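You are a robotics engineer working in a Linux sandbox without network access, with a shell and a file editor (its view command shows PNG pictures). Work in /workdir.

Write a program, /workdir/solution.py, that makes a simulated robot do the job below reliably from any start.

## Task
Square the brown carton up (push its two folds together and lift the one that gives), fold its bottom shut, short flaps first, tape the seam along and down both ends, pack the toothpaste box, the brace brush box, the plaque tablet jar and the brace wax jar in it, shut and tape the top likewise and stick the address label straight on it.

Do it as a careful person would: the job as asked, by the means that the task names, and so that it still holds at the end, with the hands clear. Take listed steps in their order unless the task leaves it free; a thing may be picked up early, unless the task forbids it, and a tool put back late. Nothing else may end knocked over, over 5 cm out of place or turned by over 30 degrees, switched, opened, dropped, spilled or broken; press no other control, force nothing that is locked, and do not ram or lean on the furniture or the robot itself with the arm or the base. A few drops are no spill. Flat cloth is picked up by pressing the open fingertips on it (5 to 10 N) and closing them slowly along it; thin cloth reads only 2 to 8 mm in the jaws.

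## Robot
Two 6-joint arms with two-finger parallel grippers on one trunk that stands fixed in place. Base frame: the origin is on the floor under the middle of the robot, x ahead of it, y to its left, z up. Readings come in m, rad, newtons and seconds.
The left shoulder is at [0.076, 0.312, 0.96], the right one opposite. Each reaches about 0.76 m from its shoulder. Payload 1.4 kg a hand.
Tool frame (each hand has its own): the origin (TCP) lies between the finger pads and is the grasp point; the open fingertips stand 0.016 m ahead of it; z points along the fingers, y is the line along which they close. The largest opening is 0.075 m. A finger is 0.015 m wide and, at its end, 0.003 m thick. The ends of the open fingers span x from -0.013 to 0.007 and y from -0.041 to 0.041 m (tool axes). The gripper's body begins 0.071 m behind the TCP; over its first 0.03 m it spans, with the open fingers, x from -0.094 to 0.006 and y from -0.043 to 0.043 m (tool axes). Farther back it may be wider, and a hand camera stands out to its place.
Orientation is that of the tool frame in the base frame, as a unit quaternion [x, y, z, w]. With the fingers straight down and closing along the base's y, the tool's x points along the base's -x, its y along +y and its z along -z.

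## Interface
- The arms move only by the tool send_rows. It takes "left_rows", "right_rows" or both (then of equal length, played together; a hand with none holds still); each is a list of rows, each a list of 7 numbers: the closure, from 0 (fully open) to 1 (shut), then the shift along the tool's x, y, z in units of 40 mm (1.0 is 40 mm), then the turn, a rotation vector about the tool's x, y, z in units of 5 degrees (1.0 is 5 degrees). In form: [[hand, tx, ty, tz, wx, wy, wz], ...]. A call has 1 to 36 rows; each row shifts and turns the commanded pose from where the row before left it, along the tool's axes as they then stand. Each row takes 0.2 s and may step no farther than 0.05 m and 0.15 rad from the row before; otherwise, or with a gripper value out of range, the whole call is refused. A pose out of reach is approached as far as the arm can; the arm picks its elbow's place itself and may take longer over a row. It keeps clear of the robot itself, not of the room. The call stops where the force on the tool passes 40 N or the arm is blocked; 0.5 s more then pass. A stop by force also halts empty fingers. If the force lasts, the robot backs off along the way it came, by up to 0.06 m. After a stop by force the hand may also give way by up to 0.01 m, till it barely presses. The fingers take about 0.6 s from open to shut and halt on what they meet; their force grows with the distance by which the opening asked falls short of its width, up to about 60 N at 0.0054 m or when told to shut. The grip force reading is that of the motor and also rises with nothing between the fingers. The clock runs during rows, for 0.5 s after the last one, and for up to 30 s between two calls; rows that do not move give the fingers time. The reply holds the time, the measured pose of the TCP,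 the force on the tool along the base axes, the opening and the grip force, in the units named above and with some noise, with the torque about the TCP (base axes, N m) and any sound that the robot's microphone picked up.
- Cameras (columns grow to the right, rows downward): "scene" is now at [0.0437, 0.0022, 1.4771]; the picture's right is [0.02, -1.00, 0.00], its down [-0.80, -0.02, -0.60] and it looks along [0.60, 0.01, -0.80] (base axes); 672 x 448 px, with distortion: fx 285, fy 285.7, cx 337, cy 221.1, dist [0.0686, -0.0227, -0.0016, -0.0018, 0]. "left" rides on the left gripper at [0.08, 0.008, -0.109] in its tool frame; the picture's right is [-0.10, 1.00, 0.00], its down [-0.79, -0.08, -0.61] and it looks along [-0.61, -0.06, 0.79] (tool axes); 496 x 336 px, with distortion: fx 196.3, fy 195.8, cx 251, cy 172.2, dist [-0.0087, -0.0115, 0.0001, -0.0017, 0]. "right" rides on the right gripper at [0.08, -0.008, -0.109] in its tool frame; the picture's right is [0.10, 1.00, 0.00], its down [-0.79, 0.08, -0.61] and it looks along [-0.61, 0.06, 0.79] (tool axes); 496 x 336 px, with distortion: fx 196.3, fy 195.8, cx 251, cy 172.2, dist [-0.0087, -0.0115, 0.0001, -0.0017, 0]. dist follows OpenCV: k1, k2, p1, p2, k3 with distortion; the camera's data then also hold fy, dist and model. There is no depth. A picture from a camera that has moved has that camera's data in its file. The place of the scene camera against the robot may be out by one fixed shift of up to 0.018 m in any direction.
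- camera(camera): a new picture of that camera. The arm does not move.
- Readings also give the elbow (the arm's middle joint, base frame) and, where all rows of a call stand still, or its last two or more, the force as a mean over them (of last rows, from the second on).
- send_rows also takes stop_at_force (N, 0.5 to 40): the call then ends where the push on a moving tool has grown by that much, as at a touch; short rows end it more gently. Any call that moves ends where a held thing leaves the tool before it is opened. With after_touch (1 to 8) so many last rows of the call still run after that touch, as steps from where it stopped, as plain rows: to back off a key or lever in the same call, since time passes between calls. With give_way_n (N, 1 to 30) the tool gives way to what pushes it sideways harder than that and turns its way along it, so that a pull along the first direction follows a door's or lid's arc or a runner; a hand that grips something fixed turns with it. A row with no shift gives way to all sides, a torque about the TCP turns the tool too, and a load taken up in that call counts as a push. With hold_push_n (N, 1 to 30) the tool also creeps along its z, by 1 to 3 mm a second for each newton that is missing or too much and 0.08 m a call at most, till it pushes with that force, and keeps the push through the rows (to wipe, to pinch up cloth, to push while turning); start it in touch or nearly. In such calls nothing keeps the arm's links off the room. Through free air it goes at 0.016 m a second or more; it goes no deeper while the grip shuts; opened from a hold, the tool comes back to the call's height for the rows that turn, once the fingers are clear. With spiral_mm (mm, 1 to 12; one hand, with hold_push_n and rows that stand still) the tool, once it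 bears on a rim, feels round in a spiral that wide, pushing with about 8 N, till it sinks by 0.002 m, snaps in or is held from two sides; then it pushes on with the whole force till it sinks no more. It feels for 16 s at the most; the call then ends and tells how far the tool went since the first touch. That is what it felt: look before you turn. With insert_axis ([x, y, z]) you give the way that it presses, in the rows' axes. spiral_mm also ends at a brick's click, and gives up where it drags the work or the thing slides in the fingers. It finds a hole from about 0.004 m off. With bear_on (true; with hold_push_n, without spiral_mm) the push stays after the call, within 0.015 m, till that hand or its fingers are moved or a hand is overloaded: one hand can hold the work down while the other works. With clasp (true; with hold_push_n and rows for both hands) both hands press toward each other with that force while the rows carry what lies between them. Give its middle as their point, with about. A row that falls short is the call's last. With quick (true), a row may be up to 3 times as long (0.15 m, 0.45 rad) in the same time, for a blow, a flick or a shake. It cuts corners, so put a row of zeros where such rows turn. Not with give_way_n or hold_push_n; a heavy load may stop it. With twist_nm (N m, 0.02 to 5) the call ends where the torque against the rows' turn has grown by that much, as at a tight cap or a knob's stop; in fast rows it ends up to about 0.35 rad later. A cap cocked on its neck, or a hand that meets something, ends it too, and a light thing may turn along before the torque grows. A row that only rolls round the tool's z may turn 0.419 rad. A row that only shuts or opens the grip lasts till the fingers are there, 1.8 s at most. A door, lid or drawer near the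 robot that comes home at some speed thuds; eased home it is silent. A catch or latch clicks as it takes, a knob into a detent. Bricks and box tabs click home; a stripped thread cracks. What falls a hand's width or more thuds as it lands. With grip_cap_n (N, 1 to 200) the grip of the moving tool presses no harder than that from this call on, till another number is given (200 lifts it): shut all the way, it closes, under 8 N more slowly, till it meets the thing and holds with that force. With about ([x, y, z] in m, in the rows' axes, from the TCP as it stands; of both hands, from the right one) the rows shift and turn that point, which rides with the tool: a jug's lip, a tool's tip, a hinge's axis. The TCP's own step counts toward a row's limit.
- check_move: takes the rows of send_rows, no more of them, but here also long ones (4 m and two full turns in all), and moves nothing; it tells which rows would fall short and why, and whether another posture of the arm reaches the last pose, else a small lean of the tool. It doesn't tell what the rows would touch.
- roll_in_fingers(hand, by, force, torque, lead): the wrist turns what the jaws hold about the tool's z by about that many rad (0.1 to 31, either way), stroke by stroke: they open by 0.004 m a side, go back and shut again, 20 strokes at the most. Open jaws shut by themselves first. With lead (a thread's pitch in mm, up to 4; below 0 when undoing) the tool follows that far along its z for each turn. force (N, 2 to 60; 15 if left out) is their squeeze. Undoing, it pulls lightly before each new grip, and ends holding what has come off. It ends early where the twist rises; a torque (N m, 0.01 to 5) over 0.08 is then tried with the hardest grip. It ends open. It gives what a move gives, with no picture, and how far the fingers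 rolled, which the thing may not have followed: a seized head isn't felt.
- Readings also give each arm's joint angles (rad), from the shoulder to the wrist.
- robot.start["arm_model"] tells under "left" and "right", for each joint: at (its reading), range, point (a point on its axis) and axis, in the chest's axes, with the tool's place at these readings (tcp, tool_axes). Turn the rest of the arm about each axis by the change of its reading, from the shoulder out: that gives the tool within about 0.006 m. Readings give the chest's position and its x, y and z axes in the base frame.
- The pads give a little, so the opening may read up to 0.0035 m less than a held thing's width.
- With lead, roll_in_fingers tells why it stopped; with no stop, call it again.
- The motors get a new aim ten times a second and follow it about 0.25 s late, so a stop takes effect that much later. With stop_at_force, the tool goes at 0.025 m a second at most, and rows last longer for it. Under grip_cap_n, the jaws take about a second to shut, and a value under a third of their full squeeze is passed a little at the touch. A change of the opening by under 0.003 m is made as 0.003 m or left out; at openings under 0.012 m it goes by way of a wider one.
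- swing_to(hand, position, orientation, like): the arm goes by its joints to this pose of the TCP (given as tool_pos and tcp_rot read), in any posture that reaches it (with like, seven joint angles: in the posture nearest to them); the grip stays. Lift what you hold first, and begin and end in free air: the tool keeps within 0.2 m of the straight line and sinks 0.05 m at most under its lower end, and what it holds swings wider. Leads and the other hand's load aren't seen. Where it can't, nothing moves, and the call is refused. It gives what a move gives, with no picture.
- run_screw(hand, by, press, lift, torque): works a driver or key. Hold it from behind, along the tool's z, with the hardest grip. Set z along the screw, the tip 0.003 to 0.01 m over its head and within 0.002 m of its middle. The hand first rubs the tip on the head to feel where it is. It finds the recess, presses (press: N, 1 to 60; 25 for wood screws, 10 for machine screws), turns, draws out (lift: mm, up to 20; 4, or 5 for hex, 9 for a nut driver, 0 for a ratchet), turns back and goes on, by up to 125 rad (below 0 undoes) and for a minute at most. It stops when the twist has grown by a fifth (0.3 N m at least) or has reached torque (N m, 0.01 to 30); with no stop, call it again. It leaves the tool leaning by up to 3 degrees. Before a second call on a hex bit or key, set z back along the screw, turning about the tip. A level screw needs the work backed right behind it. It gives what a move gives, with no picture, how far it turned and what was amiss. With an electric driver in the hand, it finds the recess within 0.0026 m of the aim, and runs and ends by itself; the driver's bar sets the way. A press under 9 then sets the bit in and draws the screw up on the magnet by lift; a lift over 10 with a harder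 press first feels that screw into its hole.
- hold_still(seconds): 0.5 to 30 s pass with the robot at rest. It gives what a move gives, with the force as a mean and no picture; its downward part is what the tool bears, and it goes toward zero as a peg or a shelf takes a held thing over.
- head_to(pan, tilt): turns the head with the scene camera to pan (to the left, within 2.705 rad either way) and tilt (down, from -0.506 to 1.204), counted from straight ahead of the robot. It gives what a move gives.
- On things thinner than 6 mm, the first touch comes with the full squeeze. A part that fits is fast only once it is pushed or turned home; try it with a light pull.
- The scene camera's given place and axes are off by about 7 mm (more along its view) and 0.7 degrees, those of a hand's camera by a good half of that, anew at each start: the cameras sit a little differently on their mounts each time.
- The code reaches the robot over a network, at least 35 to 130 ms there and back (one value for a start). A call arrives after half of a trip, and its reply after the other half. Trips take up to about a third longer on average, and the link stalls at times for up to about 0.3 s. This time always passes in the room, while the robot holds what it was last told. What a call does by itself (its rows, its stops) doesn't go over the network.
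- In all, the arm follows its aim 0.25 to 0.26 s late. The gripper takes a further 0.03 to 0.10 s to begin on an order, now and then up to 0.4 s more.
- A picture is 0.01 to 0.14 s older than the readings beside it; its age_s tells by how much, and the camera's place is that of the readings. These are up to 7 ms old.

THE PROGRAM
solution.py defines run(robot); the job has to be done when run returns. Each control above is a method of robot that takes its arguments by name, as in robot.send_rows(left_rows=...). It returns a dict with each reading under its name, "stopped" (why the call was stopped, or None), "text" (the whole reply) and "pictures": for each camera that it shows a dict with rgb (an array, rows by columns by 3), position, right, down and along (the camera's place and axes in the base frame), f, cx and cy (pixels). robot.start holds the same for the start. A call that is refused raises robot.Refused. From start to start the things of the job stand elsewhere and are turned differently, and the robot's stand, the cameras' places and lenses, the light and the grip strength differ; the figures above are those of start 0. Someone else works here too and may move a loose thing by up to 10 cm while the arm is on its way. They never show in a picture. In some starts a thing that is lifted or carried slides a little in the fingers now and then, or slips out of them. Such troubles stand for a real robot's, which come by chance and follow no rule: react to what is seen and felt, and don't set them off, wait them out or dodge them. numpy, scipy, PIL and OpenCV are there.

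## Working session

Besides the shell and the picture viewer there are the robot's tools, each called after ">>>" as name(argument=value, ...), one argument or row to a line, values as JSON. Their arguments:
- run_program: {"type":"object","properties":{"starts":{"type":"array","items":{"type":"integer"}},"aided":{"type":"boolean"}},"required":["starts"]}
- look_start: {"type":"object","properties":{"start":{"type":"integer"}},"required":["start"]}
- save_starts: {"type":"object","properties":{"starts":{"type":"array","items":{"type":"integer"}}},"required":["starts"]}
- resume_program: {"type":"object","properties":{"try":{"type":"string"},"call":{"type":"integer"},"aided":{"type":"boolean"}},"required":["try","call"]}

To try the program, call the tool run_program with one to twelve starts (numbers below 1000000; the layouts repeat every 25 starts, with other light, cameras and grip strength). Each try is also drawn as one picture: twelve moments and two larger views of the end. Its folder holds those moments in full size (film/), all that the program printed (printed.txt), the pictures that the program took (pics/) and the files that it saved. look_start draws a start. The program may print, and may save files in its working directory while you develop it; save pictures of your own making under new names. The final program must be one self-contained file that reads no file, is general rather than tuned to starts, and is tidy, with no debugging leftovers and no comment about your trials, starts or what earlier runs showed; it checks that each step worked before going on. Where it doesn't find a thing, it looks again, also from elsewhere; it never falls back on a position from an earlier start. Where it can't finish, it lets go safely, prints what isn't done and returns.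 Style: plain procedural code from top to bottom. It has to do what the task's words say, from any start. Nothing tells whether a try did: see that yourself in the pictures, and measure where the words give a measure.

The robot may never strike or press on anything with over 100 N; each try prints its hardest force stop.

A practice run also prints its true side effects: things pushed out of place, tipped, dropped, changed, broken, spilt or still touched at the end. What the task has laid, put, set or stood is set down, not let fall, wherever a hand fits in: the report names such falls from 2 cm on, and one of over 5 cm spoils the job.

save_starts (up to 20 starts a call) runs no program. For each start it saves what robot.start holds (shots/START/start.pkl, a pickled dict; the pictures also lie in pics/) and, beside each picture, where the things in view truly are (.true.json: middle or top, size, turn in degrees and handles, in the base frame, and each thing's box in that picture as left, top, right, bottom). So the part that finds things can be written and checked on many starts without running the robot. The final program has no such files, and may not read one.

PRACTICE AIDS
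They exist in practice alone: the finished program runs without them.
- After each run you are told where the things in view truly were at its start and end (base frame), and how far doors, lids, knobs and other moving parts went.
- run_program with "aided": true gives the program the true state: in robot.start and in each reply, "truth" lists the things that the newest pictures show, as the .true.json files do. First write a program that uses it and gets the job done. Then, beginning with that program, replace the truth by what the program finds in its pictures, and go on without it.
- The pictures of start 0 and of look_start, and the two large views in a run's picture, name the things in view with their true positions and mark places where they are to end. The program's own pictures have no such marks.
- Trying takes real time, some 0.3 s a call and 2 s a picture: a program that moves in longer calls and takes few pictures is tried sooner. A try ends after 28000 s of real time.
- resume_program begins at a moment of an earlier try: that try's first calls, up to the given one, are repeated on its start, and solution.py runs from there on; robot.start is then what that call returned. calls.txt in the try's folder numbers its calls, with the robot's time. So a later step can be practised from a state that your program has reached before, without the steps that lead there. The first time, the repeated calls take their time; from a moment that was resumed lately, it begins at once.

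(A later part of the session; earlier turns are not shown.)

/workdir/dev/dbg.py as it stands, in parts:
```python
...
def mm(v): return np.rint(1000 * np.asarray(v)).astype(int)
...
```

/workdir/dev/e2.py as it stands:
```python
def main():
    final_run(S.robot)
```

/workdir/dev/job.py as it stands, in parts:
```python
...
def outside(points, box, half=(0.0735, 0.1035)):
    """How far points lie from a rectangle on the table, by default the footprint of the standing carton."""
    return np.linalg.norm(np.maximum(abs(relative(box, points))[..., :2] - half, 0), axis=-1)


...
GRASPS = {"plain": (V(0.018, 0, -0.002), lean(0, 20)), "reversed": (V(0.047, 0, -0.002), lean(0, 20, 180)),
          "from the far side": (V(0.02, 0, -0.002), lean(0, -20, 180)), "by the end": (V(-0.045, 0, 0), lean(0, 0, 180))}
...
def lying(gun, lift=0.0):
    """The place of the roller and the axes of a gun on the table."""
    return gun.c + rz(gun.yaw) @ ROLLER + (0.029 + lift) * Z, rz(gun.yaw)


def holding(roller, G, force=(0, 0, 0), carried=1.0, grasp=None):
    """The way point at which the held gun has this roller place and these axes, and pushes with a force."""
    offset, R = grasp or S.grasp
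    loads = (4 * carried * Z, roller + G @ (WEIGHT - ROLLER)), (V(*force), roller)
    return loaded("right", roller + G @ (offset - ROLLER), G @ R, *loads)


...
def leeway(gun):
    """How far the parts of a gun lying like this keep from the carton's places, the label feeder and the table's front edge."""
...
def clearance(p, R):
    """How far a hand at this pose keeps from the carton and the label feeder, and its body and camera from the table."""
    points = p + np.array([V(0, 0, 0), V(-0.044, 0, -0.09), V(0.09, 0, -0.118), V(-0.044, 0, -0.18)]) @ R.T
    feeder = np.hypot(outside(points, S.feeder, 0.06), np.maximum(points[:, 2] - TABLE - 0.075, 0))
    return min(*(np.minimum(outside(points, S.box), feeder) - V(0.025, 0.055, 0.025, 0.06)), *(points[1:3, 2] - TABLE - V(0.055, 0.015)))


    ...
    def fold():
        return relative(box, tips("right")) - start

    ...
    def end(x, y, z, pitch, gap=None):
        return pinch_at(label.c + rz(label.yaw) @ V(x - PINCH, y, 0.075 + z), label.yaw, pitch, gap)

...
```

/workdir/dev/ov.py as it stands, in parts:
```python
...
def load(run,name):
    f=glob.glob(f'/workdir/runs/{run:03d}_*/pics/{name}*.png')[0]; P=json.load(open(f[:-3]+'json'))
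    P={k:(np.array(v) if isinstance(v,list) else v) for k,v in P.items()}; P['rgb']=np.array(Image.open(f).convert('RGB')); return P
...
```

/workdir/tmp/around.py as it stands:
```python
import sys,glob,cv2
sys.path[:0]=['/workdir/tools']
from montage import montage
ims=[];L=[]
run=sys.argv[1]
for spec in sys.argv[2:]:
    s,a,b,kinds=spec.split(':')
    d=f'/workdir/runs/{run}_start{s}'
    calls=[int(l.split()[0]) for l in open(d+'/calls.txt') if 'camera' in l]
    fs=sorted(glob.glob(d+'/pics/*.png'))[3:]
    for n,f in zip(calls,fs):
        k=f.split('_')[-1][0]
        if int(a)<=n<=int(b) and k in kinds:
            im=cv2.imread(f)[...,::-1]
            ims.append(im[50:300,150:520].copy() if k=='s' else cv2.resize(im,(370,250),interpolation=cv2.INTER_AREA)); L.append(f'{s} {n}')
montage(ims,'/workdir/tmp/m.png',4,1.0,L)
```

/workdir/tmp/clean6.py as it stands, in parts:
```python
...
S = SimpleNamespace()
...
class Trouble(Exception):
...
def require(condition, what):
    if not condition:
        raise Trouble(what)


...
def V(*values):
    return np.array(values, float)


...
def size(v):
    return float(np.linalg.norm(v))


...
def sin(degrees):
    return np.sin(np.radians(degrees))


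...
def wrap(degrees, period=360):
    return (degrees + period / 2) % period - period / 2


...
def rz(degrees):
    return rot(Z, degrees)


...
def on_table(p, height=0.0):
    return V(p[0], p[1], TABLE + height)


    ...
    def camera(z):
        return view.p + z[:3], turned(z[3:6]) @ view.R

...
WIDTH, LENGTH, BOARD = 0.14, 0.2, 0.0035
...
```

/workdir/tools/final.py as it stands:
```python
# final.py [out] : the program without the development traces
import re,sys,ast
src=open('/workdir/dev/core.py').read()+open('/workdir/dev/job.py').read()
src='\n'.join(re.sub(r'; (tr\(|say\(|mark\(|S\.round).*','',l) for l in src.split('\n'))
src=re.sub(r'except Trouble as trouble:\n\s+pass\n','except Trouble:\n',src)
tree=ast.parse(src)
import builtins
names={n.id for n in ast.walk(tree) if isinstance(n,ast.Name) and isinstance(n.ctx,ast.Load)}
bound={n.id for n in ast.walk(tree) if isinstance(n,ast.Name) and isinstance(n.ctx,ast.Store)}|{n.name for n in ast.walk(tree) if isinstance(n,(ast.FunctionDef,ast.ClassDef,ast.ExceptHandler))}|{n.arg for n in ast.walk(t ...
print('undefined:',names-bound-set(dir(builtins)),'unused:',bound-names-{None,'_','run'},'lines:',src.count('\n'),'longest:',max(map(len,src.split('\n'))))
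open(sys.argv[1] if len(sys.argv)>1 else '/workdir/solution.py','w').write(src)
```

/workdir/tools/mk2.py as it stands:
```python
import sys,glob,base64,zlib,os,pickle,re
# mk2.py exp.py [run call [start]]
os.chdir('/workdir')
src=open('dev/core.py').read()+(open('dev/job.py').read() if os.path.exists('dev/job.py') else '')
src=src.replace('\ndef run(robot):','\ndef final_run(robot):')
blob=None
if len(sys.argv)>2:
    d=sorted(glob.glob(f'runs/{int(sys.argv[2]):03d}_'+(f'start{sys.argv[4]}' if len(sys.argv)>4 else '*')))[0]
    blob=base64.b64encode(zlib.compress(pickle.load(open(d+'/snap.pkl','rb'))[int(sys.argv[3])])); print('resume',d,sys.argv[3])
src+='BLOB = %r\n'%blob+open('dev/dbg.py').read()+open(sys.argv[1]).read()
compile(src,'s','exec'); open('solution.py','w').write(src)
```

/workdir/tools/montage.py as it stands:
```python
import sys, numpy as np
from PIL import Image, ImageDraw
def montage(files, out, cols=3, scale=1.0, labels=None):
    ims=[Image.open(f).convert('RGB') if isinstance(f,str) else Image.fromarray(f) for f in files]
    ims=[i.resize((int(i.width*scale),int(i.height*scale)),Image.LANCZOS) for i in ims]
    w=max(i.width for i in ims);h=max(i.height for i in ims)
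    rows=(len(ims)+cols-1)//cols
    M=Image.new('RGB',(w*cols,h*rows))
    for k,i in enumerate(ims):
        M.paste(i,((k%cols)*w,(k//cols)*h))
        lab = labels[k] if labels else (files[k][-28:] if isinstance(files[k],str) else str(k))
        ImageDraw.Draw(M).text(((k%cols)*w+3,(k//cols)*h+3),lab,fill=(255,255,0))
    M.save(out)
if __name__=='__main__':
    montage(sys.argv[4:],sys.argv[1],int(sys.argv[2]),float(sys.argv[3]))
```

```bash
cd /workdir && python3 - <<'E'
import sys
sys.path.insert(0,'tools'); from ed import Ed
e=Ed('job')
e('''mm(fold()[2] - WIDTH * sin(stage[0])))
        require(fold()[2] > WIDTH * sin(stage[0]) - 0.02, "the finger slipped off the carton's fold")
''','''mm(size(fold() - WIDTH * Y)))
        require(size(fold() - WIDTH * Y) > 0.115, "the finger slipped down the carton's wall")
''')
E
python3 tools/mk2.py dev/e2.py; python3 tmp/around.py 143 6306:385:446:slr; sed -n 158,202p runs/143_start6712/calls.txt | tr '\n' ';'; sed -n '/^def fold_short_flaps/,/^def turn_carton/p' dev/job.py
```

```text
158 362.8 s camera;159 363.9 s send_rows;160 365.7 s send_rows;161 367.3 s send_rows;162 369.1 s send_rows;163 372.5 s send_rows;164 373.3 s send_rows;165 375.3 s send_rows;166 377.6 s send_rows;167 378.8 s send_rows;168 382.4 s send_rows;169 382.5 s camera;170 387.8 s send_rows;171 387.9 s camera;172 388.7 s send_rows;173 390.7 s send_rows;174 392.3 s send_rows;175 393.7 s send_rows;176 395.3 s send_rows;177 395.4 s camera;178 396.2 s send_rows;179 398.0 s send_rows;180 402.0 s send_rows;181 402.1 s camera;182 404.4 s camera;183 408.6 s send_rows;184 408.7 s camera;185 411.9 s send_rows;186 412.0 s camera;187 415.5 s send_rows;188 415.8 s camera;189 421.1 s send_rows;190 421.2 s camera;191 422.2 s send_rows;192 424.5 s send_rows;193 426.3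 s send_rows;194 430.6 s send_rows;195 430.7 s camera;196 436.1 s send_rows;197 436.2 s camera;198 437.2 s send_rows;199 439.4 s send_rows;200 441.2 s send_rows;201 445.4 s send_rows;202 445.5 s camera;def fold_short_flaps():
    """Overbend both short flaps together so that they rest level."""
    flaps = {"left": LEFT, "right": RIGHT}

    def way(side, angle, **how):
        tilt = np.interp(angle, [55, 90, 115, 135, 150, 168], [50, 40, 35, 28, 21, 15])
        return on_flap(side, flaps[side], toward(flaps[side], tilt), angle, 0.048, **how)

    break_short_creases(); mark("broken")
    swing(**{s: way(s, 28, clear=0.02, lift=0.05) for s in SIDES})
    go(**{s: way(s, 28, clear=0.015) for s in SIDES}, step=0.02)
    go(**{s: [way(s, 35)] + [way(s, angle, push=3) for angle in (55, 70, 85, 100, 120)] for s in SIDES}, step=0.006); tr("120", [round(felt(s, flaps[s], 120)[0]) for s in SIDES])
    go(**{s: [way(s, 135, push=4), way(s, 150, push=5), way(s, 168, push=6)] for s in SIDES}, step=0.004); tr("168", [round(felt(s, flaps[s], 160)[0]) for s in SIDES])
    go(**{s: [way(s, angle) for angle in (155, 140, 120, 100, 80)] + [way(s, 70, clear=0.015, lift=0.07)] for s in SIDES}, step=0.01)
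    box = recheck(variant(upper=V(0, 87, 0, 87), skew=93), LEFT, RIGHT, flaps=(4, 8, 4, 8))
    require(min(box.upper[[LEFT, RIGHT]]) > 76, "the short flaps do not stay down")


def turn_carton():
```

View /workdir/tmp/m.png

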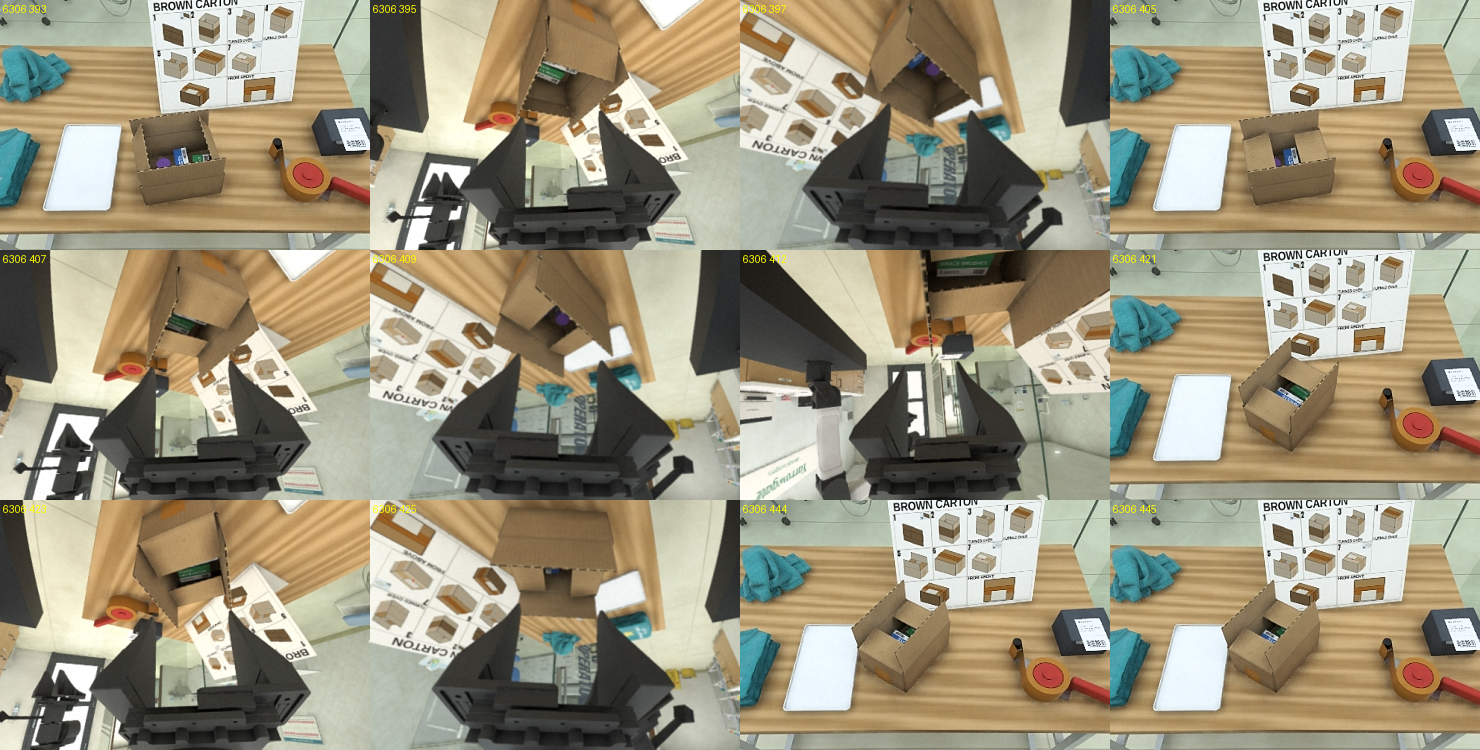

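```bash
cd /workdir && sed -n '/^def hub/,/^def park_gun/p' dev/job.py | head -150; cat > solution.py <<'E'
def run(robot):
    print("\n".join(l for l in robot.start["text"].split("\n") if not l.startswith(("left","chest","head"))))
    robot.camera(camera="right"); robot.camera(camera="scene")
E
```

```text
def hub(gun):
    """The place on the table under the middle of the gun's roll."""
    return gun.c + rz(gun.yaw) @ (HUB * V(1, gun.side, 0) if gun.side else wheel(gun.pitch)[0] * V(1, 1, 0))


def lying(gun, lift=0.0):
    """The place of the roller and the axes of a gun on the table."""
    return gun.c + rz(gun.yaw) @ ROLLER + (0.029 + lift) * Z, rz(gun.yaw)


def holding(roller, G, force=(0, 0, 0), carried=1.0, grasp=None):
    """The way point at which the held gun has this roller place and these axes, and pushes with a force."""
    offset, R = grasp or S.grasp
    loads = (4 * carried * Z, roller + G @ (WEIGHT - ROLLER)), (V(*force), roller)
    return loaded("right", roller + G @ (offset - ROLLER), G @ R, *loads)


def held_gun():
    (p, R), (offset, turn) = pose("right"), S.grasp
    return p + R @ turn.T @ (ROLLER - offset), R @ turn.T


def find_gun():
    """Look for the gun in the scene picture, or else from the right hand, which sees behind the feeder and the carton."""
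    rest()
    gun = see_gun(look("scene"), V(0.55, -0.2), 0.45)
    for point, azimuth in ((S.feeder.c + V(0.06, 0.03, 0.24), 0), (V(0.5, -0.25, 1.0), 35)):
        if not gun:
            swing(right=at("right", point, lean(azimuth, 30), gap=JAWS), wait=1)
            gun = see_gun(look("right"), point + 0.2 * rz(azimuth)[:, 0], 0.3)
    require(gun, "the tape gun is not to be seen")
    return gun


def grip_gun(way, cap=200):
    def over(lift, back=0.0):
        roller, G = lying(S.gun, lift)
        return (*holding(roller - back * G[:, 0], G, carried=0), 0.055)

    S.grasp = GRASPS[way]
    for _ in range(4):
        swing(right=over(0.1, 0.04 * (way == "plain")), wait=1)
        view = look("right")
        before, S.gun = S.gun, by_handle(view, S.gun) or see_gun(view, S.gun.c, 0.15) or find_gun()
        require(S.gun.side == before.side, "the tape gun does not lie as it seemed to")
        if size(S.gun.c - before.c) < 0.02:
            break
    S.home = S.home or S.gun
    swing(right=over(0.08))
    go(right=[over(0.05), over(0)], step=0.015)
    grip("right", 0, cap, wait=3 if cap > 60 else 12, thing="gun")
    require(0.017 < opening("right") < 0.026, "the tape gun's handle was missed")


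def take_gun(way):
    grip_gun(way)
    S.pivot["right"] = S.grasp[1].T @ (ROLLER - S.grasp[0])
    go(right=holding(*lying(S.gun, 0.015)), step=0.01)


def aloft(place):
    """The gun flat above a place, higher than the label feeder and away from the carton."""
    roller, G = lying(place, 0.1)
    return holding(roller - max(roller[1] - S.bench.c[1] + 0.21, 0.04) * Y, G)


def lift_gun():
    go(right=[holding(*lying(S.gun, 0.08)), aloft(S.gun)], step=0.025)


def lay_gun(place, low=False):
    if not low:
        swing(right=aloft(place))
    go(right=[holding(*lying(place, lift)) for lift in (0.08, 0.012)[low:]], step=0.03)
    go(right=holding(*lying(place, max(-0.002, -0.005 - S.grasp[0][2])), carried=0), step=0.005)
    S.gun, S.pivot["right"] = place, TIP * Z
    grip("right", 0.055, wait=2)
    go(right=(aim("right")[0] + 0.1 * Z, None))


def leeway(gun):
    """How far the parts of a gun lying like this keep from the carton's places, the label feeder and the table's front edge."""
    def beside(c, half):
        return outside(points, SimpleNamespace(c=c, yaw=0), half)

    discs = np.array([V(-0.065, 0, 0), V(0, 0, 0), V(0.06, 0, 0), HUB, V(0.19, -0.01, 0), ROLLER])
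    points = gun.c + discs * V(1, gun.side, 1) @ rz(gun.yaw).T
    gaps = np.array([beside(S.bench.c, 0) - 0.127, beside(S.bench.c - 0.05 * X, (0.12, 0.105)),
                     beside(S.feeder.c - 0.01 * X, (0.075, 0.064)), S.tray.c[0] + 0.19 - points[:, 0]])
    return np.r_[(gaps - V(0.05, 0.04, 0.035, 0.058, 0.03, 0.02)).min(1), points[3, 0] - S.front - 0.05]


def move_gun(way, place):
    """Carry the gun to a place: low over the table, unless something is in the way."""
    def stop(share):
        yaw = S.gun.yaw + share * wrap(place.yaw - S.gun.yaw)
        return SimpleNamespace(c=(1 - share) * hub(S.gun) + share * hub(place) - rz(yaw) @ HUB, yaw=yaw, side=1)

    take_gun(way)
    stops = [stop(share) for share in np.linspace(0, 1, 7)]
    path = [holding(*lying(gun, 0.025)) for gun in stops]
    low = bool(min(leeway(gun)[[0, 2]].min() for gun in stops) > -0.01 and min(room("right", *p) for p in path) > 0); say("  low", low)
    if low:
        go(right=path, step=0.02, turn=5)
    else:
        lift_gun()
    lay_gun(place, low)


def parking_place():
    """A free place where the gun lies across the arm, so that the wrist can take it in either grasp."""
    ranked = []
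    for x in np.arange(0.25, 0.59, 0.015):
        for y in np.arange(-0.52, -0.2, 0.015):
            for across in (67, 76, 85, 94, 103):
                gun = SimpleNamespace(c=on_table(V(x, y)), yaw=heading(V(x, y, 0) - SHOULDER) + across, side=1)
                way = size(hub(gun) - S.gun.c)
                ranked.append((min(leeway(gun).min(), 0.035) - 0.0004 * abs(across - 85) - 0.01 * way, gun))
    for _, gun in sorted(ranked, key=lambda entry: -entry[0]):
        if min(room("right", *holding(*lying(gun, lift), grasp=grasp)) for grasp in (GRASPS["plain"], GRASPS["reversed"]) for lift in (0, 0.1)) > 5:
            return gun
    raise Trouble("there is no room to turn the tape gun")


def clearance(p, R):
    """How far a hand at this pose keeps from the carton and the label feeder, and its body and camera from the table."""
    points = p + np.array([V(0, 0, 0), V(-0.044, 0, -0.09), V(0.09, 0, -0.118), V(-0.044, 0, -0.18)]) @ R.T
    feeder = np.hypot(outside(points, S.feeder, 0.06), np.maximum(points[:, 2] - TABLE - 0.075, 0))
    return min(*(np.minimum(outside(points, S.box), feeder) - V(0.025, 0.055, 0.025, 0.06)), *(points[1:3, 2] - TABLE - V(0.055, 0.015)))


def lane():
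    """The y of the free strip of table between the carton and the label feeder."""
    return (S.bench.c[1] + S.feeder.c[1]) / 2 - 0.035


def easiest(poses, pointing, leans=()):
    """The lean of the right hand, as near a direction as may be, for which these poses keep clear of its limits and of things."""
    def merit(R):
        return min(6, *[min(room("right", *p[:2]), 500 * clearance(*p[:2])) for p in poses(R)]) + R[:, 2] @ pointing

    R = max(leans or [lean(azimuth, tilt) for azimuth in range(-60, 61, 15) for tilt in range(10, 86, 5)], key=merit); say("  lean", np.round(R[:, 2], 2), round(merit(R), 1))
    require(merit(R) > -3, "the tape gun lies out of reach")
    return R


def back_off():
    """Open the right hand and draw it out along its fingers, then up."""
    grip("right", JAWS)
    p, R = aim("right")
```

>>> resume_program(
  try="143_start6712",
  call=193,
)

```text
start 6712: the program ran to its end; ended at 427 s after 2 calls; force stops 1, the hardest at 40 N; side effects: none; picture: runs/147_start6712/film.png
truly, at the start (base frame, m): brown carton middle [0.408, -0.007, 0.742], turned -94.0 degrees; toothpaste box middle [0.558, 0.24, 0.759], turned -90.0 degrees; brown carton inside top [0.364, -0.003, 0.813], turned -94.0 degrees; brace brush box middle [0.475, 0.24, 0.755], turned -90.0 degrees; plaque tablet jar middle [0.38, 0.28, 0.764], turned -90.0 degrees; brace wax jar middle [0.38, 0.202, 0.76], turned -90.0 degrees; address label middle [0.408, -0.468, 0.815], turned -92.0 degrees; label feeder middle [0.44, -0.469, 0.777], turned -92.0 degrees; folded teal t-shirt middle [0.444, 0.482, 0.792], turned -90.0 degrees; folded teal t-shirt middle [0.445, 0.483, 0.771], turned -89.0 degrees; folded teal t-shirt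 middle [0.449, 0.476, 0.75], turned -91.0 degrees; red tape gun middle [0.47, -0.32, 0.769], turned -1.0 degrees; brown carton right wall middle [0.396, -0.176, 0.744], turned to 2.0 degrees (shut 90.0, open 0.0); brown carton right bottom flap middle [0.314, -0.17, 0.744], turned to -0.0 degrees (shut 90.0, open 0.0); brown carton right top flap middle [0.479, -0.182, 0.744], turned to -0.0 degrees (shut 90.0, open 0.0); white goods tray middle [0.46, 0.24, 0.745], turned -90.0 degrees
truly, at the end (base frame, m): brown carton middle [0.412, -0.066, 0.861], turned -35.0 degrees; toothpaste box middle [0.558, 0.24, 0.759], turned -90.0 degrees; brown carton inside top [0.453, -0.007, 0.906], turned -35.0 degrees; brace brush box middle [0.475, 0.24, 0.755], turned -90.0 degrees; plaque tablet jar middle [0.38, 0.28, 0.764], turned -90.0 degrees; brace wax jar middle [0.38, 0.202, 0.76], turned -90.0 degrees; address label middle [0.408, -0.468, 0.815], turned -92.0 degrees; red tape gun middle [0.344, -0.387, 0.769], turned 70.0 degrees; label feeder middle [0.44, -0.469, 0.777], turned -92.0 degrees; folded teal t-shirt middle [0.444, 0.482, 0.792], turned -90.0 degrees; folded teal t-shirt middle [0.445, 0.483, 0.771], turned -89.0 degrees; folded teal t-shirt middle [0.449, 0.476, 0.75], turned -91.0 degrees; white goods tray middle [0.46, 0.24, 0.745], turned -90.0 degrees; brown carton front top flap middle [0.412, -0.066, 0.775], turned to -0.4 degrees (shut 90.0, open 0.0); brown carton front bottom flap middle [0.428, -0.043, 0.934], turned to 53.2 degrees (shut 90.0, open 0.0); brown carton right wall middle [0.539, -0.068, 0.861], turned to 87.2 degrees (shut 90.0, open 0.0)
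truly, parts that move: brown carton right wall turns from 90 (shut) to 0 (open) degrees: 2 at the start, 2 to 135 on the way, 87.2 at the end; brown carton right bottom flap turns from 90 (shut) to 0 (open) degrees: -0 at the start, -0 to 164.7 on the way, 90.9 at the end; brown carton right top flap turns from 90 (shut) to 0 (open) degrees: -0 at the start, -0 to -0 on the way, -0 at the end; brown carton back bottom flap turns from 90 (shut) to 0 (open) degrees: 0 at the start, -17.5 to 90.4 on the way, 48.7 at the end; brown carton left bottom flap turns from 90 (shut) to 0 (open) degrees: 0 at the start, 0 to 164.3 on the way, 90.9 at the end; brown carton front bottom flap turns from 90 (shut) to 0 (open) degrees: 0 at the start, -1.5 to 90.4 on the way, 53.2 at the end; brown carton left wall turns from 90 (shut) to 0 (open) degrees: 2 at the start, 2 to 135 on the way, 87.2 at the end; brown carton back wall turns from 90 (shut) to 0 (open) degrees: 178 at the start, 45 to 178 on the way, 92.8 at the end
t: 426.3
right_tool_pos: [0.3349, -0.4561, 0.8714]
right_tcp_rot: [-0.568, 0.802, 0.098, 0.155]
right_contact_force: [0.8, 0.5, -0.6]
right_wrist_torque: [0.01, -0.06, -0.01]
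right_gripper_width: 0.0548
right_grip_force: 0.1
right_joint angles: [-0.576, 0.265, 0.0, 1.946, 0.998, 1.21, -1.82]
right_elbow: [0.1349, -0.3491, 1.2149]
right joints allow a turn about the tool's z of: [4.014, -0.175]
stops so far: 1, the hardest at 40 N
```

```bash
cd /workdir && sed -n '/^def back_off/,/^def put_gun_back/p' dev/job.py | sed -n '/^def parked\|^def park_gun\|^def fetch/,$p'; grep -n 'take_gun("reversed")' -B12 -A6 dev/job.py; python3 - <<'E'
import sys,glob,cv2
sys.path[:0]=['/workdir/tools']
from montage import montage
fs=sorted(glob.glob('/workdir/runs/147_start6712/pics/*.png'))
a=cv2.imread(fs[0])[...,::-1]; b=cv2.resize(cv2.imread(fs[1])[150:374,340:671,::-1],(496,336))
montage([a.copy(),b],'/workdir/tmp/m.png',2,1.4,['',''])
E
```

```text
def park_gun():
    """Bring the gun to its parking place, right side up, from wherever it lies."""
    misses = 0
    for _ in range(12):
        gun = S.gun = find_gun()
        parked = size(gun.c - S.parking.c) < 0.05 and abs(wrap(gun.yaw - S.parking.yaw)) < 25
        if parked and gun.side > 0:
            return
        move = next_move(gun); say("  move", move and (move[0], mm(move[1].c[:2]), round(move[1].yaw)))
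        if parked and gun.side < 0:
            turn_gun_over()
        elif move and misses < 2:
            try:
                move_gun(*move)
            except Trouble as trouble:
                pass; say("MISHAP", trouble, frames(trouble))
                misses += 1
                let_go()
        else:
            misses = 0
            if gun.side:
                draw_gun()
            elif abs(gun.yaw) > 70 and size(hub(gun) - SHOULDER) > 0.56:
                tow_gun()
            else:
                topple_gun()
            find_carton(S.box, reach=0.08)
    raise Trouble("the tape gun cannot be fetched")


def put_gun_back():
1089-
1090-def check_tape():
1091-    """Look at the seam from the head and at each end from a hand. Tells whether there is tape on all three."""
1092-    find_carton(variant(upper=np.full(4, 90.0)), reach=0.04, flaps=1)
1093-    seam = np.array([on_top(v, u) for v in (-0.008, 0.008) for u in np.linspace(-0.09, 0.09, 19)])
1094-    return coloured(S.view, "orange", seam).mean() > 0.9 and tail("left", along_seam(25)) and tail("right", lean(80, 45, -30))
1095-
1096-
1097-def tape():
1098-    """One strip up the right end, along the seam and down the left end, while the left hand holds the carton."""
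1099-    park_gun()
1100-    turn_carton()
1101:    take_gun("reversed")
1102-    lift_gun()
1103-    roller = S.pivot["right"]
1104-    require(seat_gun() and size(S.pivot["right"] - roller) < 0.012, "the tape gun has slid in the fingers")
1105-    shut_long_flaps()
1106-    S.heard, S.taped = [], True
1107-    require(any(tape_first_end(push) for push in (7, 8.5, 10)), "the tape does not stick")
```

View /workdir/tmp/m.png

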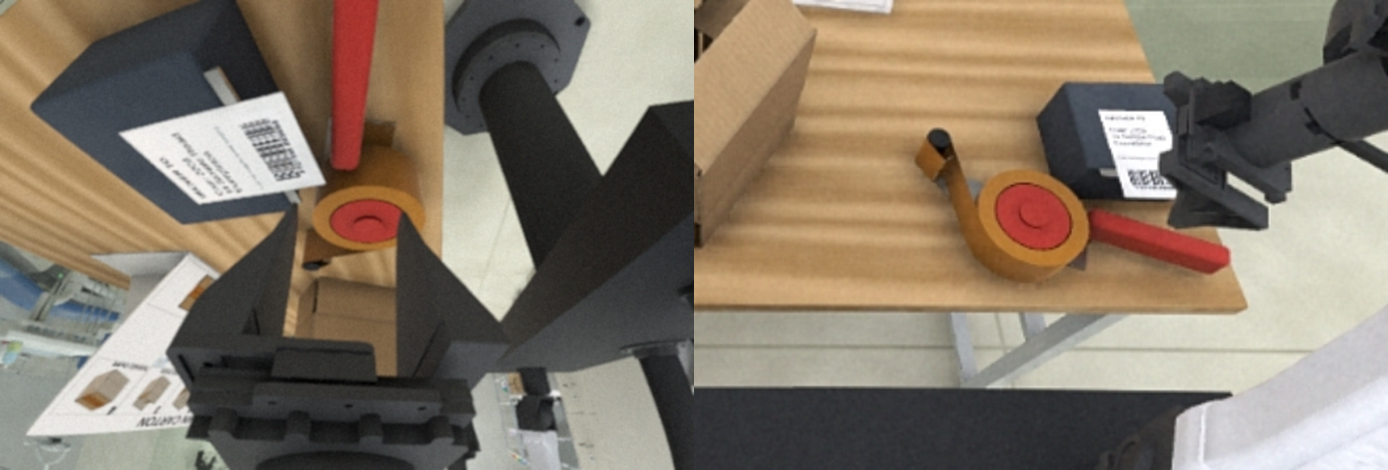

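```bash
cd /workdir && sed -n '/^def next_move/,/^def park_gun/p' dev/job.py; sed -n '/^def draw_gun/,/^def /p' dev/job.py; grep -n "^def outside" -A6 dev/job.py; grep -n "S.feeder\b" dev/job.py | head -20; grep -n "^LABEL\|^FEEDER" -B1 -A3 dev/job.py
```

```text
def next_move(gun):
    """A grasp in which the gun can be taken, and its parking place or else a stopover at which the grasp can be changed."""
    def grasps(place, spare=-2, gap=0.0):
        poses = {way: [holding(*lying(place, lift), grasp=GRASPS[way]) for lift in (0, 0.1)] for way in list(GRASPS)[:3]}
        return [way for way, (low, high) in poses.items() if clearance(*low) > gap and min(room("right", *low), room("right", *high)) > spare]

    def free(place):
        return leeway(place)[[0, 2, 4]].min()

    if not gun.side or leeway(gun)[2] < -0.045 or hub(gun)[1] > S.box.c[1] - 0.15:
        return None
    first, last = grasps(gun), grasps(S.parking, gap=-1)
    for way in first:
        if way in last:
            return way, S.parking
    stopovers = [SimpleNamespace(c=on_table(V(x, y)), yaw=yaw, side=gun.side) for x in np.arange(0.28, 0.58, 0.02)
                 for y in lane() - np.arange(0.03, 0.2, 0.02) for yaw in range(50, 121, 10) if first]
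    for place in sorted(stopovers, key=free, reverse=True):
        ways = grasps(place, 4) if free(place) > -0.025 else []
        for way in first:
            if way in ways and set(ways) & set(last):
                return way, place


def park_gun():
def draw_gun():
    """Press on the roll of a gun that cannot be gripped where it lies, and slide it into the lane and along it, turning it lengthwise."""
    def press(share, R, lift=0.0, down=0.0):
        return at("right", start + share * shift + lift * Z, rz(share * turn) @ R, down * (0.4 * share * unit(shift) - Z), 0.05)

    start = S.gun.c + rz(S.gun.yaw) @ (WEIGHT * V(1, S.gun.side, 0)) + 0.057 * Z
    aside = lane() - start[1]
    shift = V(max(S.front + 0.13, 0.4) - start[0] if abs(aside) < 0.07 else 0, aside, 0)
    shift = unit(shift) * min(size(shift), 0.14) if size(shift) > 0.05 else V(0.11, aside, 0)
    turn = -np.clip(wrap(S.gun.yaw, 180), -35, 35)
    if size(on_table(start) - SHOULDER) > 0.66:
        start, shift, turn = hub(S.gun) + V(-0.03, 0, 0.055), V(-0.11, np.clip(aside, -0.05, 0.05), 0), 0
    R = easiest(lambda R: [press(share, R) for share in (0, 0.5, 1)], -Z); say("  draw", mm(start), mm(shift), round(turn))
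    swing(right=press(0, R, 0.08))
    go(right=press(0, R, 0.04), step=0.02)
    for lift in (0.012, -0.002):
        go(right=press(0, R, lift), step=0.005)
        if tips("right")[2] > start[2] + lift + 0.01:
            start[2] = tips("right")[2]
            break
    go(right=press(0, R, down=10), step=0.005); tr("on roll", mm(tips("right") - start))
    go(right=[press(share, R, down=10) for share in (0.5, 1)], step=0.008, turn=2.3); tr("drawn", mm(tips("right") - start))
    point, R = tips("right"), pose("right")[1]
    go(right=[at("right", point, R, -4 * Z), at("right", point + 0.06 * Z, R)], step=0.015)


def turn_gun_over():
12:def outside(points, box, half=(0.0735, 0.1035)):
13-    """How far points lie from a rectangle on the table, by default the footprint of the standing carton."""
14-    return np.linalg.norm(np.maximum(abs(relative(box, points))[..., :2] - half, 0), axis=-1)
15-
16-
17-# ---------------------------------------------------------------- finding the carton, and calibrating on it
18-
243:    S.feeder = patch(view, "dark", 0.0375, (0.16, 0.155), c - 0.48 * Y, 0.25, join=0.012)
244:    require(S.tray and S.gun and S.feeder, "the tray, the tape gun and the label feeder are not all to be seen")
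292:    for point, azimuth in ((S.feeder.c + V(0.06, 0.03, 0.24), 0), (V(0.5, -0.25, 1.0), 35)):
354:                     beside(S.feeder.c - 0.01 * X, (0.075, 0.064)), S.tray.c[0] + 0.19 - points[:, 0]])
393:    feeder = np.hypot(outside(points, S.feeder, 0.06), np.maximum(points[:, 2] - TABLE - 0.075, 0))
399:    return (S.bench.c[1] + S.feeder.c[1]) / 2 - 0.035
1367:    near = S.feeder.c - 0.03 * X
1373:            near = (see_label(look("scene"), 0.075, S.feeder.c, 0.2) or SimpleNamespace(c=near)).c
1418:        S.held["right"] = None if see_label(look("scene"), 0.075, S.feeder.c, 0.1) else "label"
1341-
1342:LABEL, PINCH = V(0.102, 0.066), 0.036
1343-
1344-
1345-def see_label(view, height, near, reach, yaw=0, colour="white"):
```

```bash
cd /workdir && cat dev/o.py | head -30; cat > tmp/pk.py <<'E'
exec(open('/workdir/dev/o.py').read())
import glob,pickle
for d in sorted(glob.glob('runs/13[78]_start*'),key=lambda d:int(d[-4:])%25):
    sn=pickle.load(open(d+'/snap.pkl','rb')); vars(S).update(pickle.loads(sn[25]))
    print(int(d[-4:])%25, mm(S.parking.c[:2]), round(S.parking.yaw), mm(leeway(S.parking)), mm(S.feeder.c[:2]), [int(1000*clearance(*holding(*lying(S.parking),grasp=GRASPS[w]))) for w in ("plain","reversed")])
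    if int(d[-4:])%25==12:
        import json
        for n in ('202','221','228','235','244','245'):
            P=json.load(open(f'runs/143_start6712/pics/{n}_scene.json')); P['rgb']=cv2.imread(f'runs/143_start6712/pics/{n}_scene.png')[...,::-1].copy()
        g=SimpleNamespace(c=on_table(V(0.329,-0.473)),yaw=70,side=1); print('   slipped',mm(leeway(g)), clearance(*holding(*lying(g),grasp=GRASPS["plain"])))
E
python3 tmp/pk.py
```

```text
"""offline: core + job + helpers"""
import sys,os,glob,pickle,time
sys.path[:0]=['/workdir/dev','/workdir/tools']
BLOB=None
exec(open('/workdir/dev/core.py').read()+(open('/workdir/dev/job.py').read() if os.path.exists('/workdir/dev/job.py') else '')+open('/workdir/dev/dbg.py').read())
from montage import montage
loud=sight; sight=_sight
S.x=np.zeros(N); S.P=np.diag(DOUBT**2); S.n=0
def rundir(n,st=None): return sorted(glob.glob(f'/workdir/runs/{int(n):03d}_'+('*' if st is None else f'start{st}')))[0]
def pics(n,st=None):
    D=pickle.load(open(rundir(n,st)+'/pics.pkl','rb'))
    for d in D: d['P']['rgb']=cv2.imdecode(d['P']['rgb'],1); d['T']={t['name']:t for t in d['truth'] or []}
    return D
def state(d):
    for k,v in pickle.loads(d['S']).items(): setattr(S,k,v)
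def draw(view,shape,z,im=None,col=(0,255,255),zoom=2):
    im=cv2.resize(view.rgb,None,fx=zoom,fy=zoom,interpolation=cv2.INTER_CUBIC) if im is None else im
    place,_=outline(view,shape,z,8/zoom)
    for u in place(z): cv2.circle(im,tuple(np.rint(((u+0.5)*zoom-0.5)*16).astype(int)),14,col,-1,cv2.LINE_AA,4)
    return im
def refit(d,zoom=1,crop=None):
    state(d); v=develop(d['name'],d['P']); r=sight(v,shape_of(S.guess)); im=cv2.resize(v.rgb,None,fx=zoom,fy=zoom,interpolation=cv2.INTER_CUBIC)
    place,normal=outline(v,shape_of(S.guess),r.z,6 if d['name']!='scene' else 3.5); uv=place(r.z); e,dark=edge_strength(v,uv,normal,6,True)
    m=2.5*1.5*gaussian_filter1d(e,1.5,1,mode='constant')[:,12]
    for u,a,k in zip(uv,m,dark[:,12]): cv2.circle(im,tuple(np.rint(((u+0.5)*zoom-0.5)*16).astype(int)),16,(0,0,255) if k else (0,255,0) if a>0.12 else (255,255,0) if a>0.05 else (255,0,0),-1,cv2.LINE_AA,4)
    print(d['n'],d['name'],f'{r.score:.0f}/{r.share:.2f}/{r.count}',mm(r.z[:3]),np.round(r.z[3:6],1),np.round(r.z[6:]*[1e3,1e3,1,1,1,1,1,1],1))
    return im if crop is None else im[crop[1]*zoom:crop[3]*zoom,crop[0]*zoom:crop[2]*zoom]
def wall(d,end,box=None,top=0.125):
    state(d); v=develop(d['name'],d['P']); b=box or S.box
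    vs=np.arange(-0.08,0.08,0.0005)*-end; hs=np.arange(top,-0.005,-0.0005)
0 [ 370 -430] 62 [ 88 106  35 174  40] [ 544 -475] [56, 49]
1 [ 310 -415] 60 [ 90 112  42 171  41] [ 481 -480] [62, 46]
2 [ 295 -415] 50 [ 99 121  44 161  41] [ 462 -499] [57, 46]
3 [ 355 -415] 64 [ 66  87  32 180  34] [ 512 -475] [46, 48]
4 [ 400 -325] 63 [ 21  27  25 188  27] [ 556 -378] [41, 45]
5 [ 355 -445] 59 [125 144  36 179  36] [ 538 -480] [66, 48]
6 [ 355 -430] 61 [116 136  43 133  78] [ 549 -438] [72, 48]
7 [ 520 -520] 41 [270 279   6  14 184] [ 463 -385] [39, 38]
8 [ 385 -415] 66 [ 94 111  44 164  53] [ 573 -429] [65, 49]
9 [ 265 -430] 53 [116 136  43 151  50] [ 460 -471] [70, 45]
10 [ 355 -340] 59 [ 33  51  18 185  24] [ 481 -445] [47, 29]
11 [ 295 -385] 56 [ 55  76  35 166  40] [ 448 -481] [55, 46]
12 [ 295 -385] 47 [ 86 108  39 161  39] [ 456 -472] [51, 46]
   slipped [116 137 -14 199  26] 0.02482829153560017
13 [ 325 -370] 52 [ 54  74  27 186  18] [ 447 -490] [54, 31]
14 [ 400 -415] 57 [ 95 102  36 173  36] [ 558 -498] [54, 50]
15 [ 340 -370] 53 [ 51  69  35 179  25] [ 472 -493] [59, 41]
16 [ 265 -370] 57 [ 41  59  36 164  41] [ 406 -487] [61, 45]
17 [ 280 -445] 43 [103 116  37 153  42] [ 437 -538] [49, 46]
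18 [ 415 -445] 63 [130 139  38 182  40] [ 595 -485] [58, 51]
19 [ 265 -445] 50 [136 158  42 145  56] [ 458 -496] [69, 46]
20 [ 310 -430] 40 [ 96 106  38 160  36] [ 455 -543] [56, 47]
21 [ 340 -415] 54 [104 123  45 161  41] [ 508 -495] [57, 48]
22 [ 565 -310] 75 [ 30  32  26  21 211] [ 427 -488] [52, 58]
24 [ 295 -415] 50 [ 99 121  38 160  42] [ 458 -495] [49, 46]
```

```bash
cd /workdir && python3 - <<'E'
import sys
sys.path.insert(0,'tools'); from ed import Ed
e=Ed('job')
e('''def next_move(gun):''','''def under_label(gun):
    """Whether a finger that takes the gun's handle would come down on the label's free end."""
    return outside(gun.c + 0.03 * rz(gun.yaw)[:, 0], SimpleNamespace(c=S.feeder.c - 0.07 * X, yaw=0), (0.03, 0.035)) < 0.04


def next_move(gun):''')
e('''leeway(gun)[2] < -0.045 or hub''','''leeway(gun)[2] < -0.045 or under_label(gun) or hub''')
e('''abs(wrap(gun.yaw - S.parking.yaw)) < 25
''','''abs(wrap(gun.yaw - S.parking.yaw)) < 25 and not under_label(gun)
''')
E
cat > tmp/pk.py <<'E'
exec(open('/workdir/dev/o.py').read())
import glob,pickle,json
dist=lambda gun:int(1000*outside(gun.c + 0.03 * rz(gun.yaw)[:, 0], SimpleNamespace(c=S.feeder.c - 0.07 * X, yaw=0), (0.03, 0.035)))
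out=[]
for d in sorted(glob.glob('runs/13[278]_start*'),key=lambda d:int(d[-4:])%25):
    sn=pickle.load(open(d+'/snap.pkl','rb')); vars(S).update(pickle.loads(sn[20]))
    if not hasattr(S,'parking'): continue
    out.append((int(d[-4:])%25, dist(S.parking), dist(S.gun)))
    if int(d[-4:])%25==12:
        g=SimpleNamespace(c=on_table(V(0.329,-0.473)),yaw=70,side=1); print('slipped',dist(g),under_label(g))
print(out)
E
python3 tmp/pk.py; sed -n '/^def turn_gun_over/,/^def /p' dev/job.py; sed -n '/^def topple_gun/,/^def /p' dev/job.py | head -50
```

```text
slipped 16 True
[(0, 70, 135), (1, 79, 134), (2, 87, 115), (2, 86, 114), (3, 69, 108), (3, 67, 110), (4, 61, 134), (5, 75, 128), (5, 72, 129), (6, 79, 108), (7, 144, 140), (8, 79, 106), (8, 76, 107), (9, 82, 108), (10, 96, 130), (11, 75, 132), (11, 92, 135), (12, 84, 106), (13, 239, 126), (13, 108, 128), (14, 99, 154), (14, 84, 156), (15, 112, 129), (16, 109, 107), (17, 85, 116), (18, 70, 108), (18, 73, 107), (19, 83, 106), (19, 78, 107), (20, 99, 123), (21, 80, 119), (21, 85, 120), (22, 248, 154), (22, 253, 155), (23, 75, 127), (24, 80, 129)]
def turn_gun_over():
    """Grip the handle's end so lightly that the gun hangs down from the fingers, and lay it in the lane on its other side."""
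    def hand(point, R, load=4.0):
        return loaded("right", point, R, (load * Z, point))

    def arc(foot, angle, yaw, lift=0.0):
        return foot + 0.28 * (Z * sin(angle) - rz(yaw)[:, 0] * cos(angle)) + (0.029 - 0.017 * sin(angle) + lift) * Z

    grip_gun("by the end", 12)
    yaw, R = S.gun.yaw, aim("right")[1]
    foot = S.gun.c + 0.235 * rz(yaw)[:, 0]
    go(right=[hand(arc(foot - back * rz(yaw)[:, 0], angle, yaw), R, 2) for angle, back in ((20, 0), (45, 0.06), (70, 0.13))], step=0.012); tr("raised", *gn())
    go(right=hand(arc(foot - 0.21 * rz(yaw)[:, 0], 90, yaw, 0.025), R), step=0.012); tr("hangs", *gn())
    grip("right", 0, thing="gun")
    foot = on_table(V(max(S.front + 0.33, 0.64), lane()))
    swing(right=hand(arc(foot - 0.21 * X, 90, 0, 0.035), lean(0, 20))); tr("turned", *gn())
    go(right=[hand(arc(foot - 0.12 * X, 70, 0, 0.035), lean(0, 35)), hand(arc(foot, 45, 0, 0.03), lean(0, 55))], step=0.012, turn=3)
    go(right=[hand(arc(foot, angle, 0), lean(0, tilt), 0) for angle, tilt in ((35, 55), (20, 45), (6, 30))], step=0.012, turn=3); tr("low", *gn())
    grip("right", 0, 12, thing="gun")
    go(right=hand(arc(foot, 0, 0, -0.002), lean(0, 25), -3), step=0.005); tr("laid", *gn())
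    grip("right", 0.055, wait=2)
    go(right=(aim("right")[0] + 0.1 * Z, None))


def under_label(gun):
def topple_gun():
    """Grip a gun that stands on its edge by its roll or its raised handle, carry it into the lane and tip it over there."""
    def way(R):
        upright = lean(0, heading([-R[2, 2], R[:, 2] @ G[:, 0]]))
        edge, arm = on_table(V(max(S.front + 0.15, 0.47), lane() + 0.03)), (top - foot) @ G + 0.028 * Y
        return ([at("right", top - back * R[:, 2], R, gap=JAWS) for back in (0.08, 0)] + [at("right", top + 0.09 * Z, R, 4 * Z)]
                + [at("right", edge + rot(X, angle) @ arm + lift * Z, rot(X, angle) @ upright, load * Z)
                   for angle, lift, load in ((0, 0.09, 4), (0, 0.008, 4), (25, 0.006, 2), (46, 0.004, 0))])

    gun, foot = S.gun, hub(S.gun)
    colour, top = ("red", gun.c + (wheel(gun.pitch)[1] - 0.018) * Z) if gun.pitch > 10 else ("orange", foot + 0.082 * Z)
    G = rz(gun.yaw if abs(gun.yaw - heading(top - SHOULDER)) < 105 else gun.yaw + 180)
    R = easiest(way, -3 * Z, [G @ rot(X, aslant) @ lean(0, tilt) for aslant in range(-16, 17, 8) for tilt in range(-40, 41, 5)]); say("  topple", mm(top))
    swing(right=way(R)[0], wait=1)
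    across = np.arange(-0.055, 0.055, CELL)[:, None] * G[:, 1]
    seen = coloured(look("right"), colour, top + across); say("  across", mm(seen.sum() * CELL), seen.any() and mm(across[seen].mean(0) @ G[:, 1]), *gn())
    if seen.any():
        top, foot = top + across[seen].mean(0), foot + across[seen].mean(0)
        go(right=way(R)[:2], step=0.01); tr("astride", mm(tips("right") - top))
        grip("right", 0); tr("gripped", *gn())
        if opening("right") > 0.015:
            go(right=way(R)[2:], step=0.015, turn=5); tr("toppled", *gn())
        back_off()


def draw_gun():
```

```bash
cd /workdir; python3 tools/final.py && cp solution.py tmp/clean7.py; python3 tools/mk2.py dev/e2.py
```

```text
undefined: set() unused: set() lines: 2087 longest: 150
```

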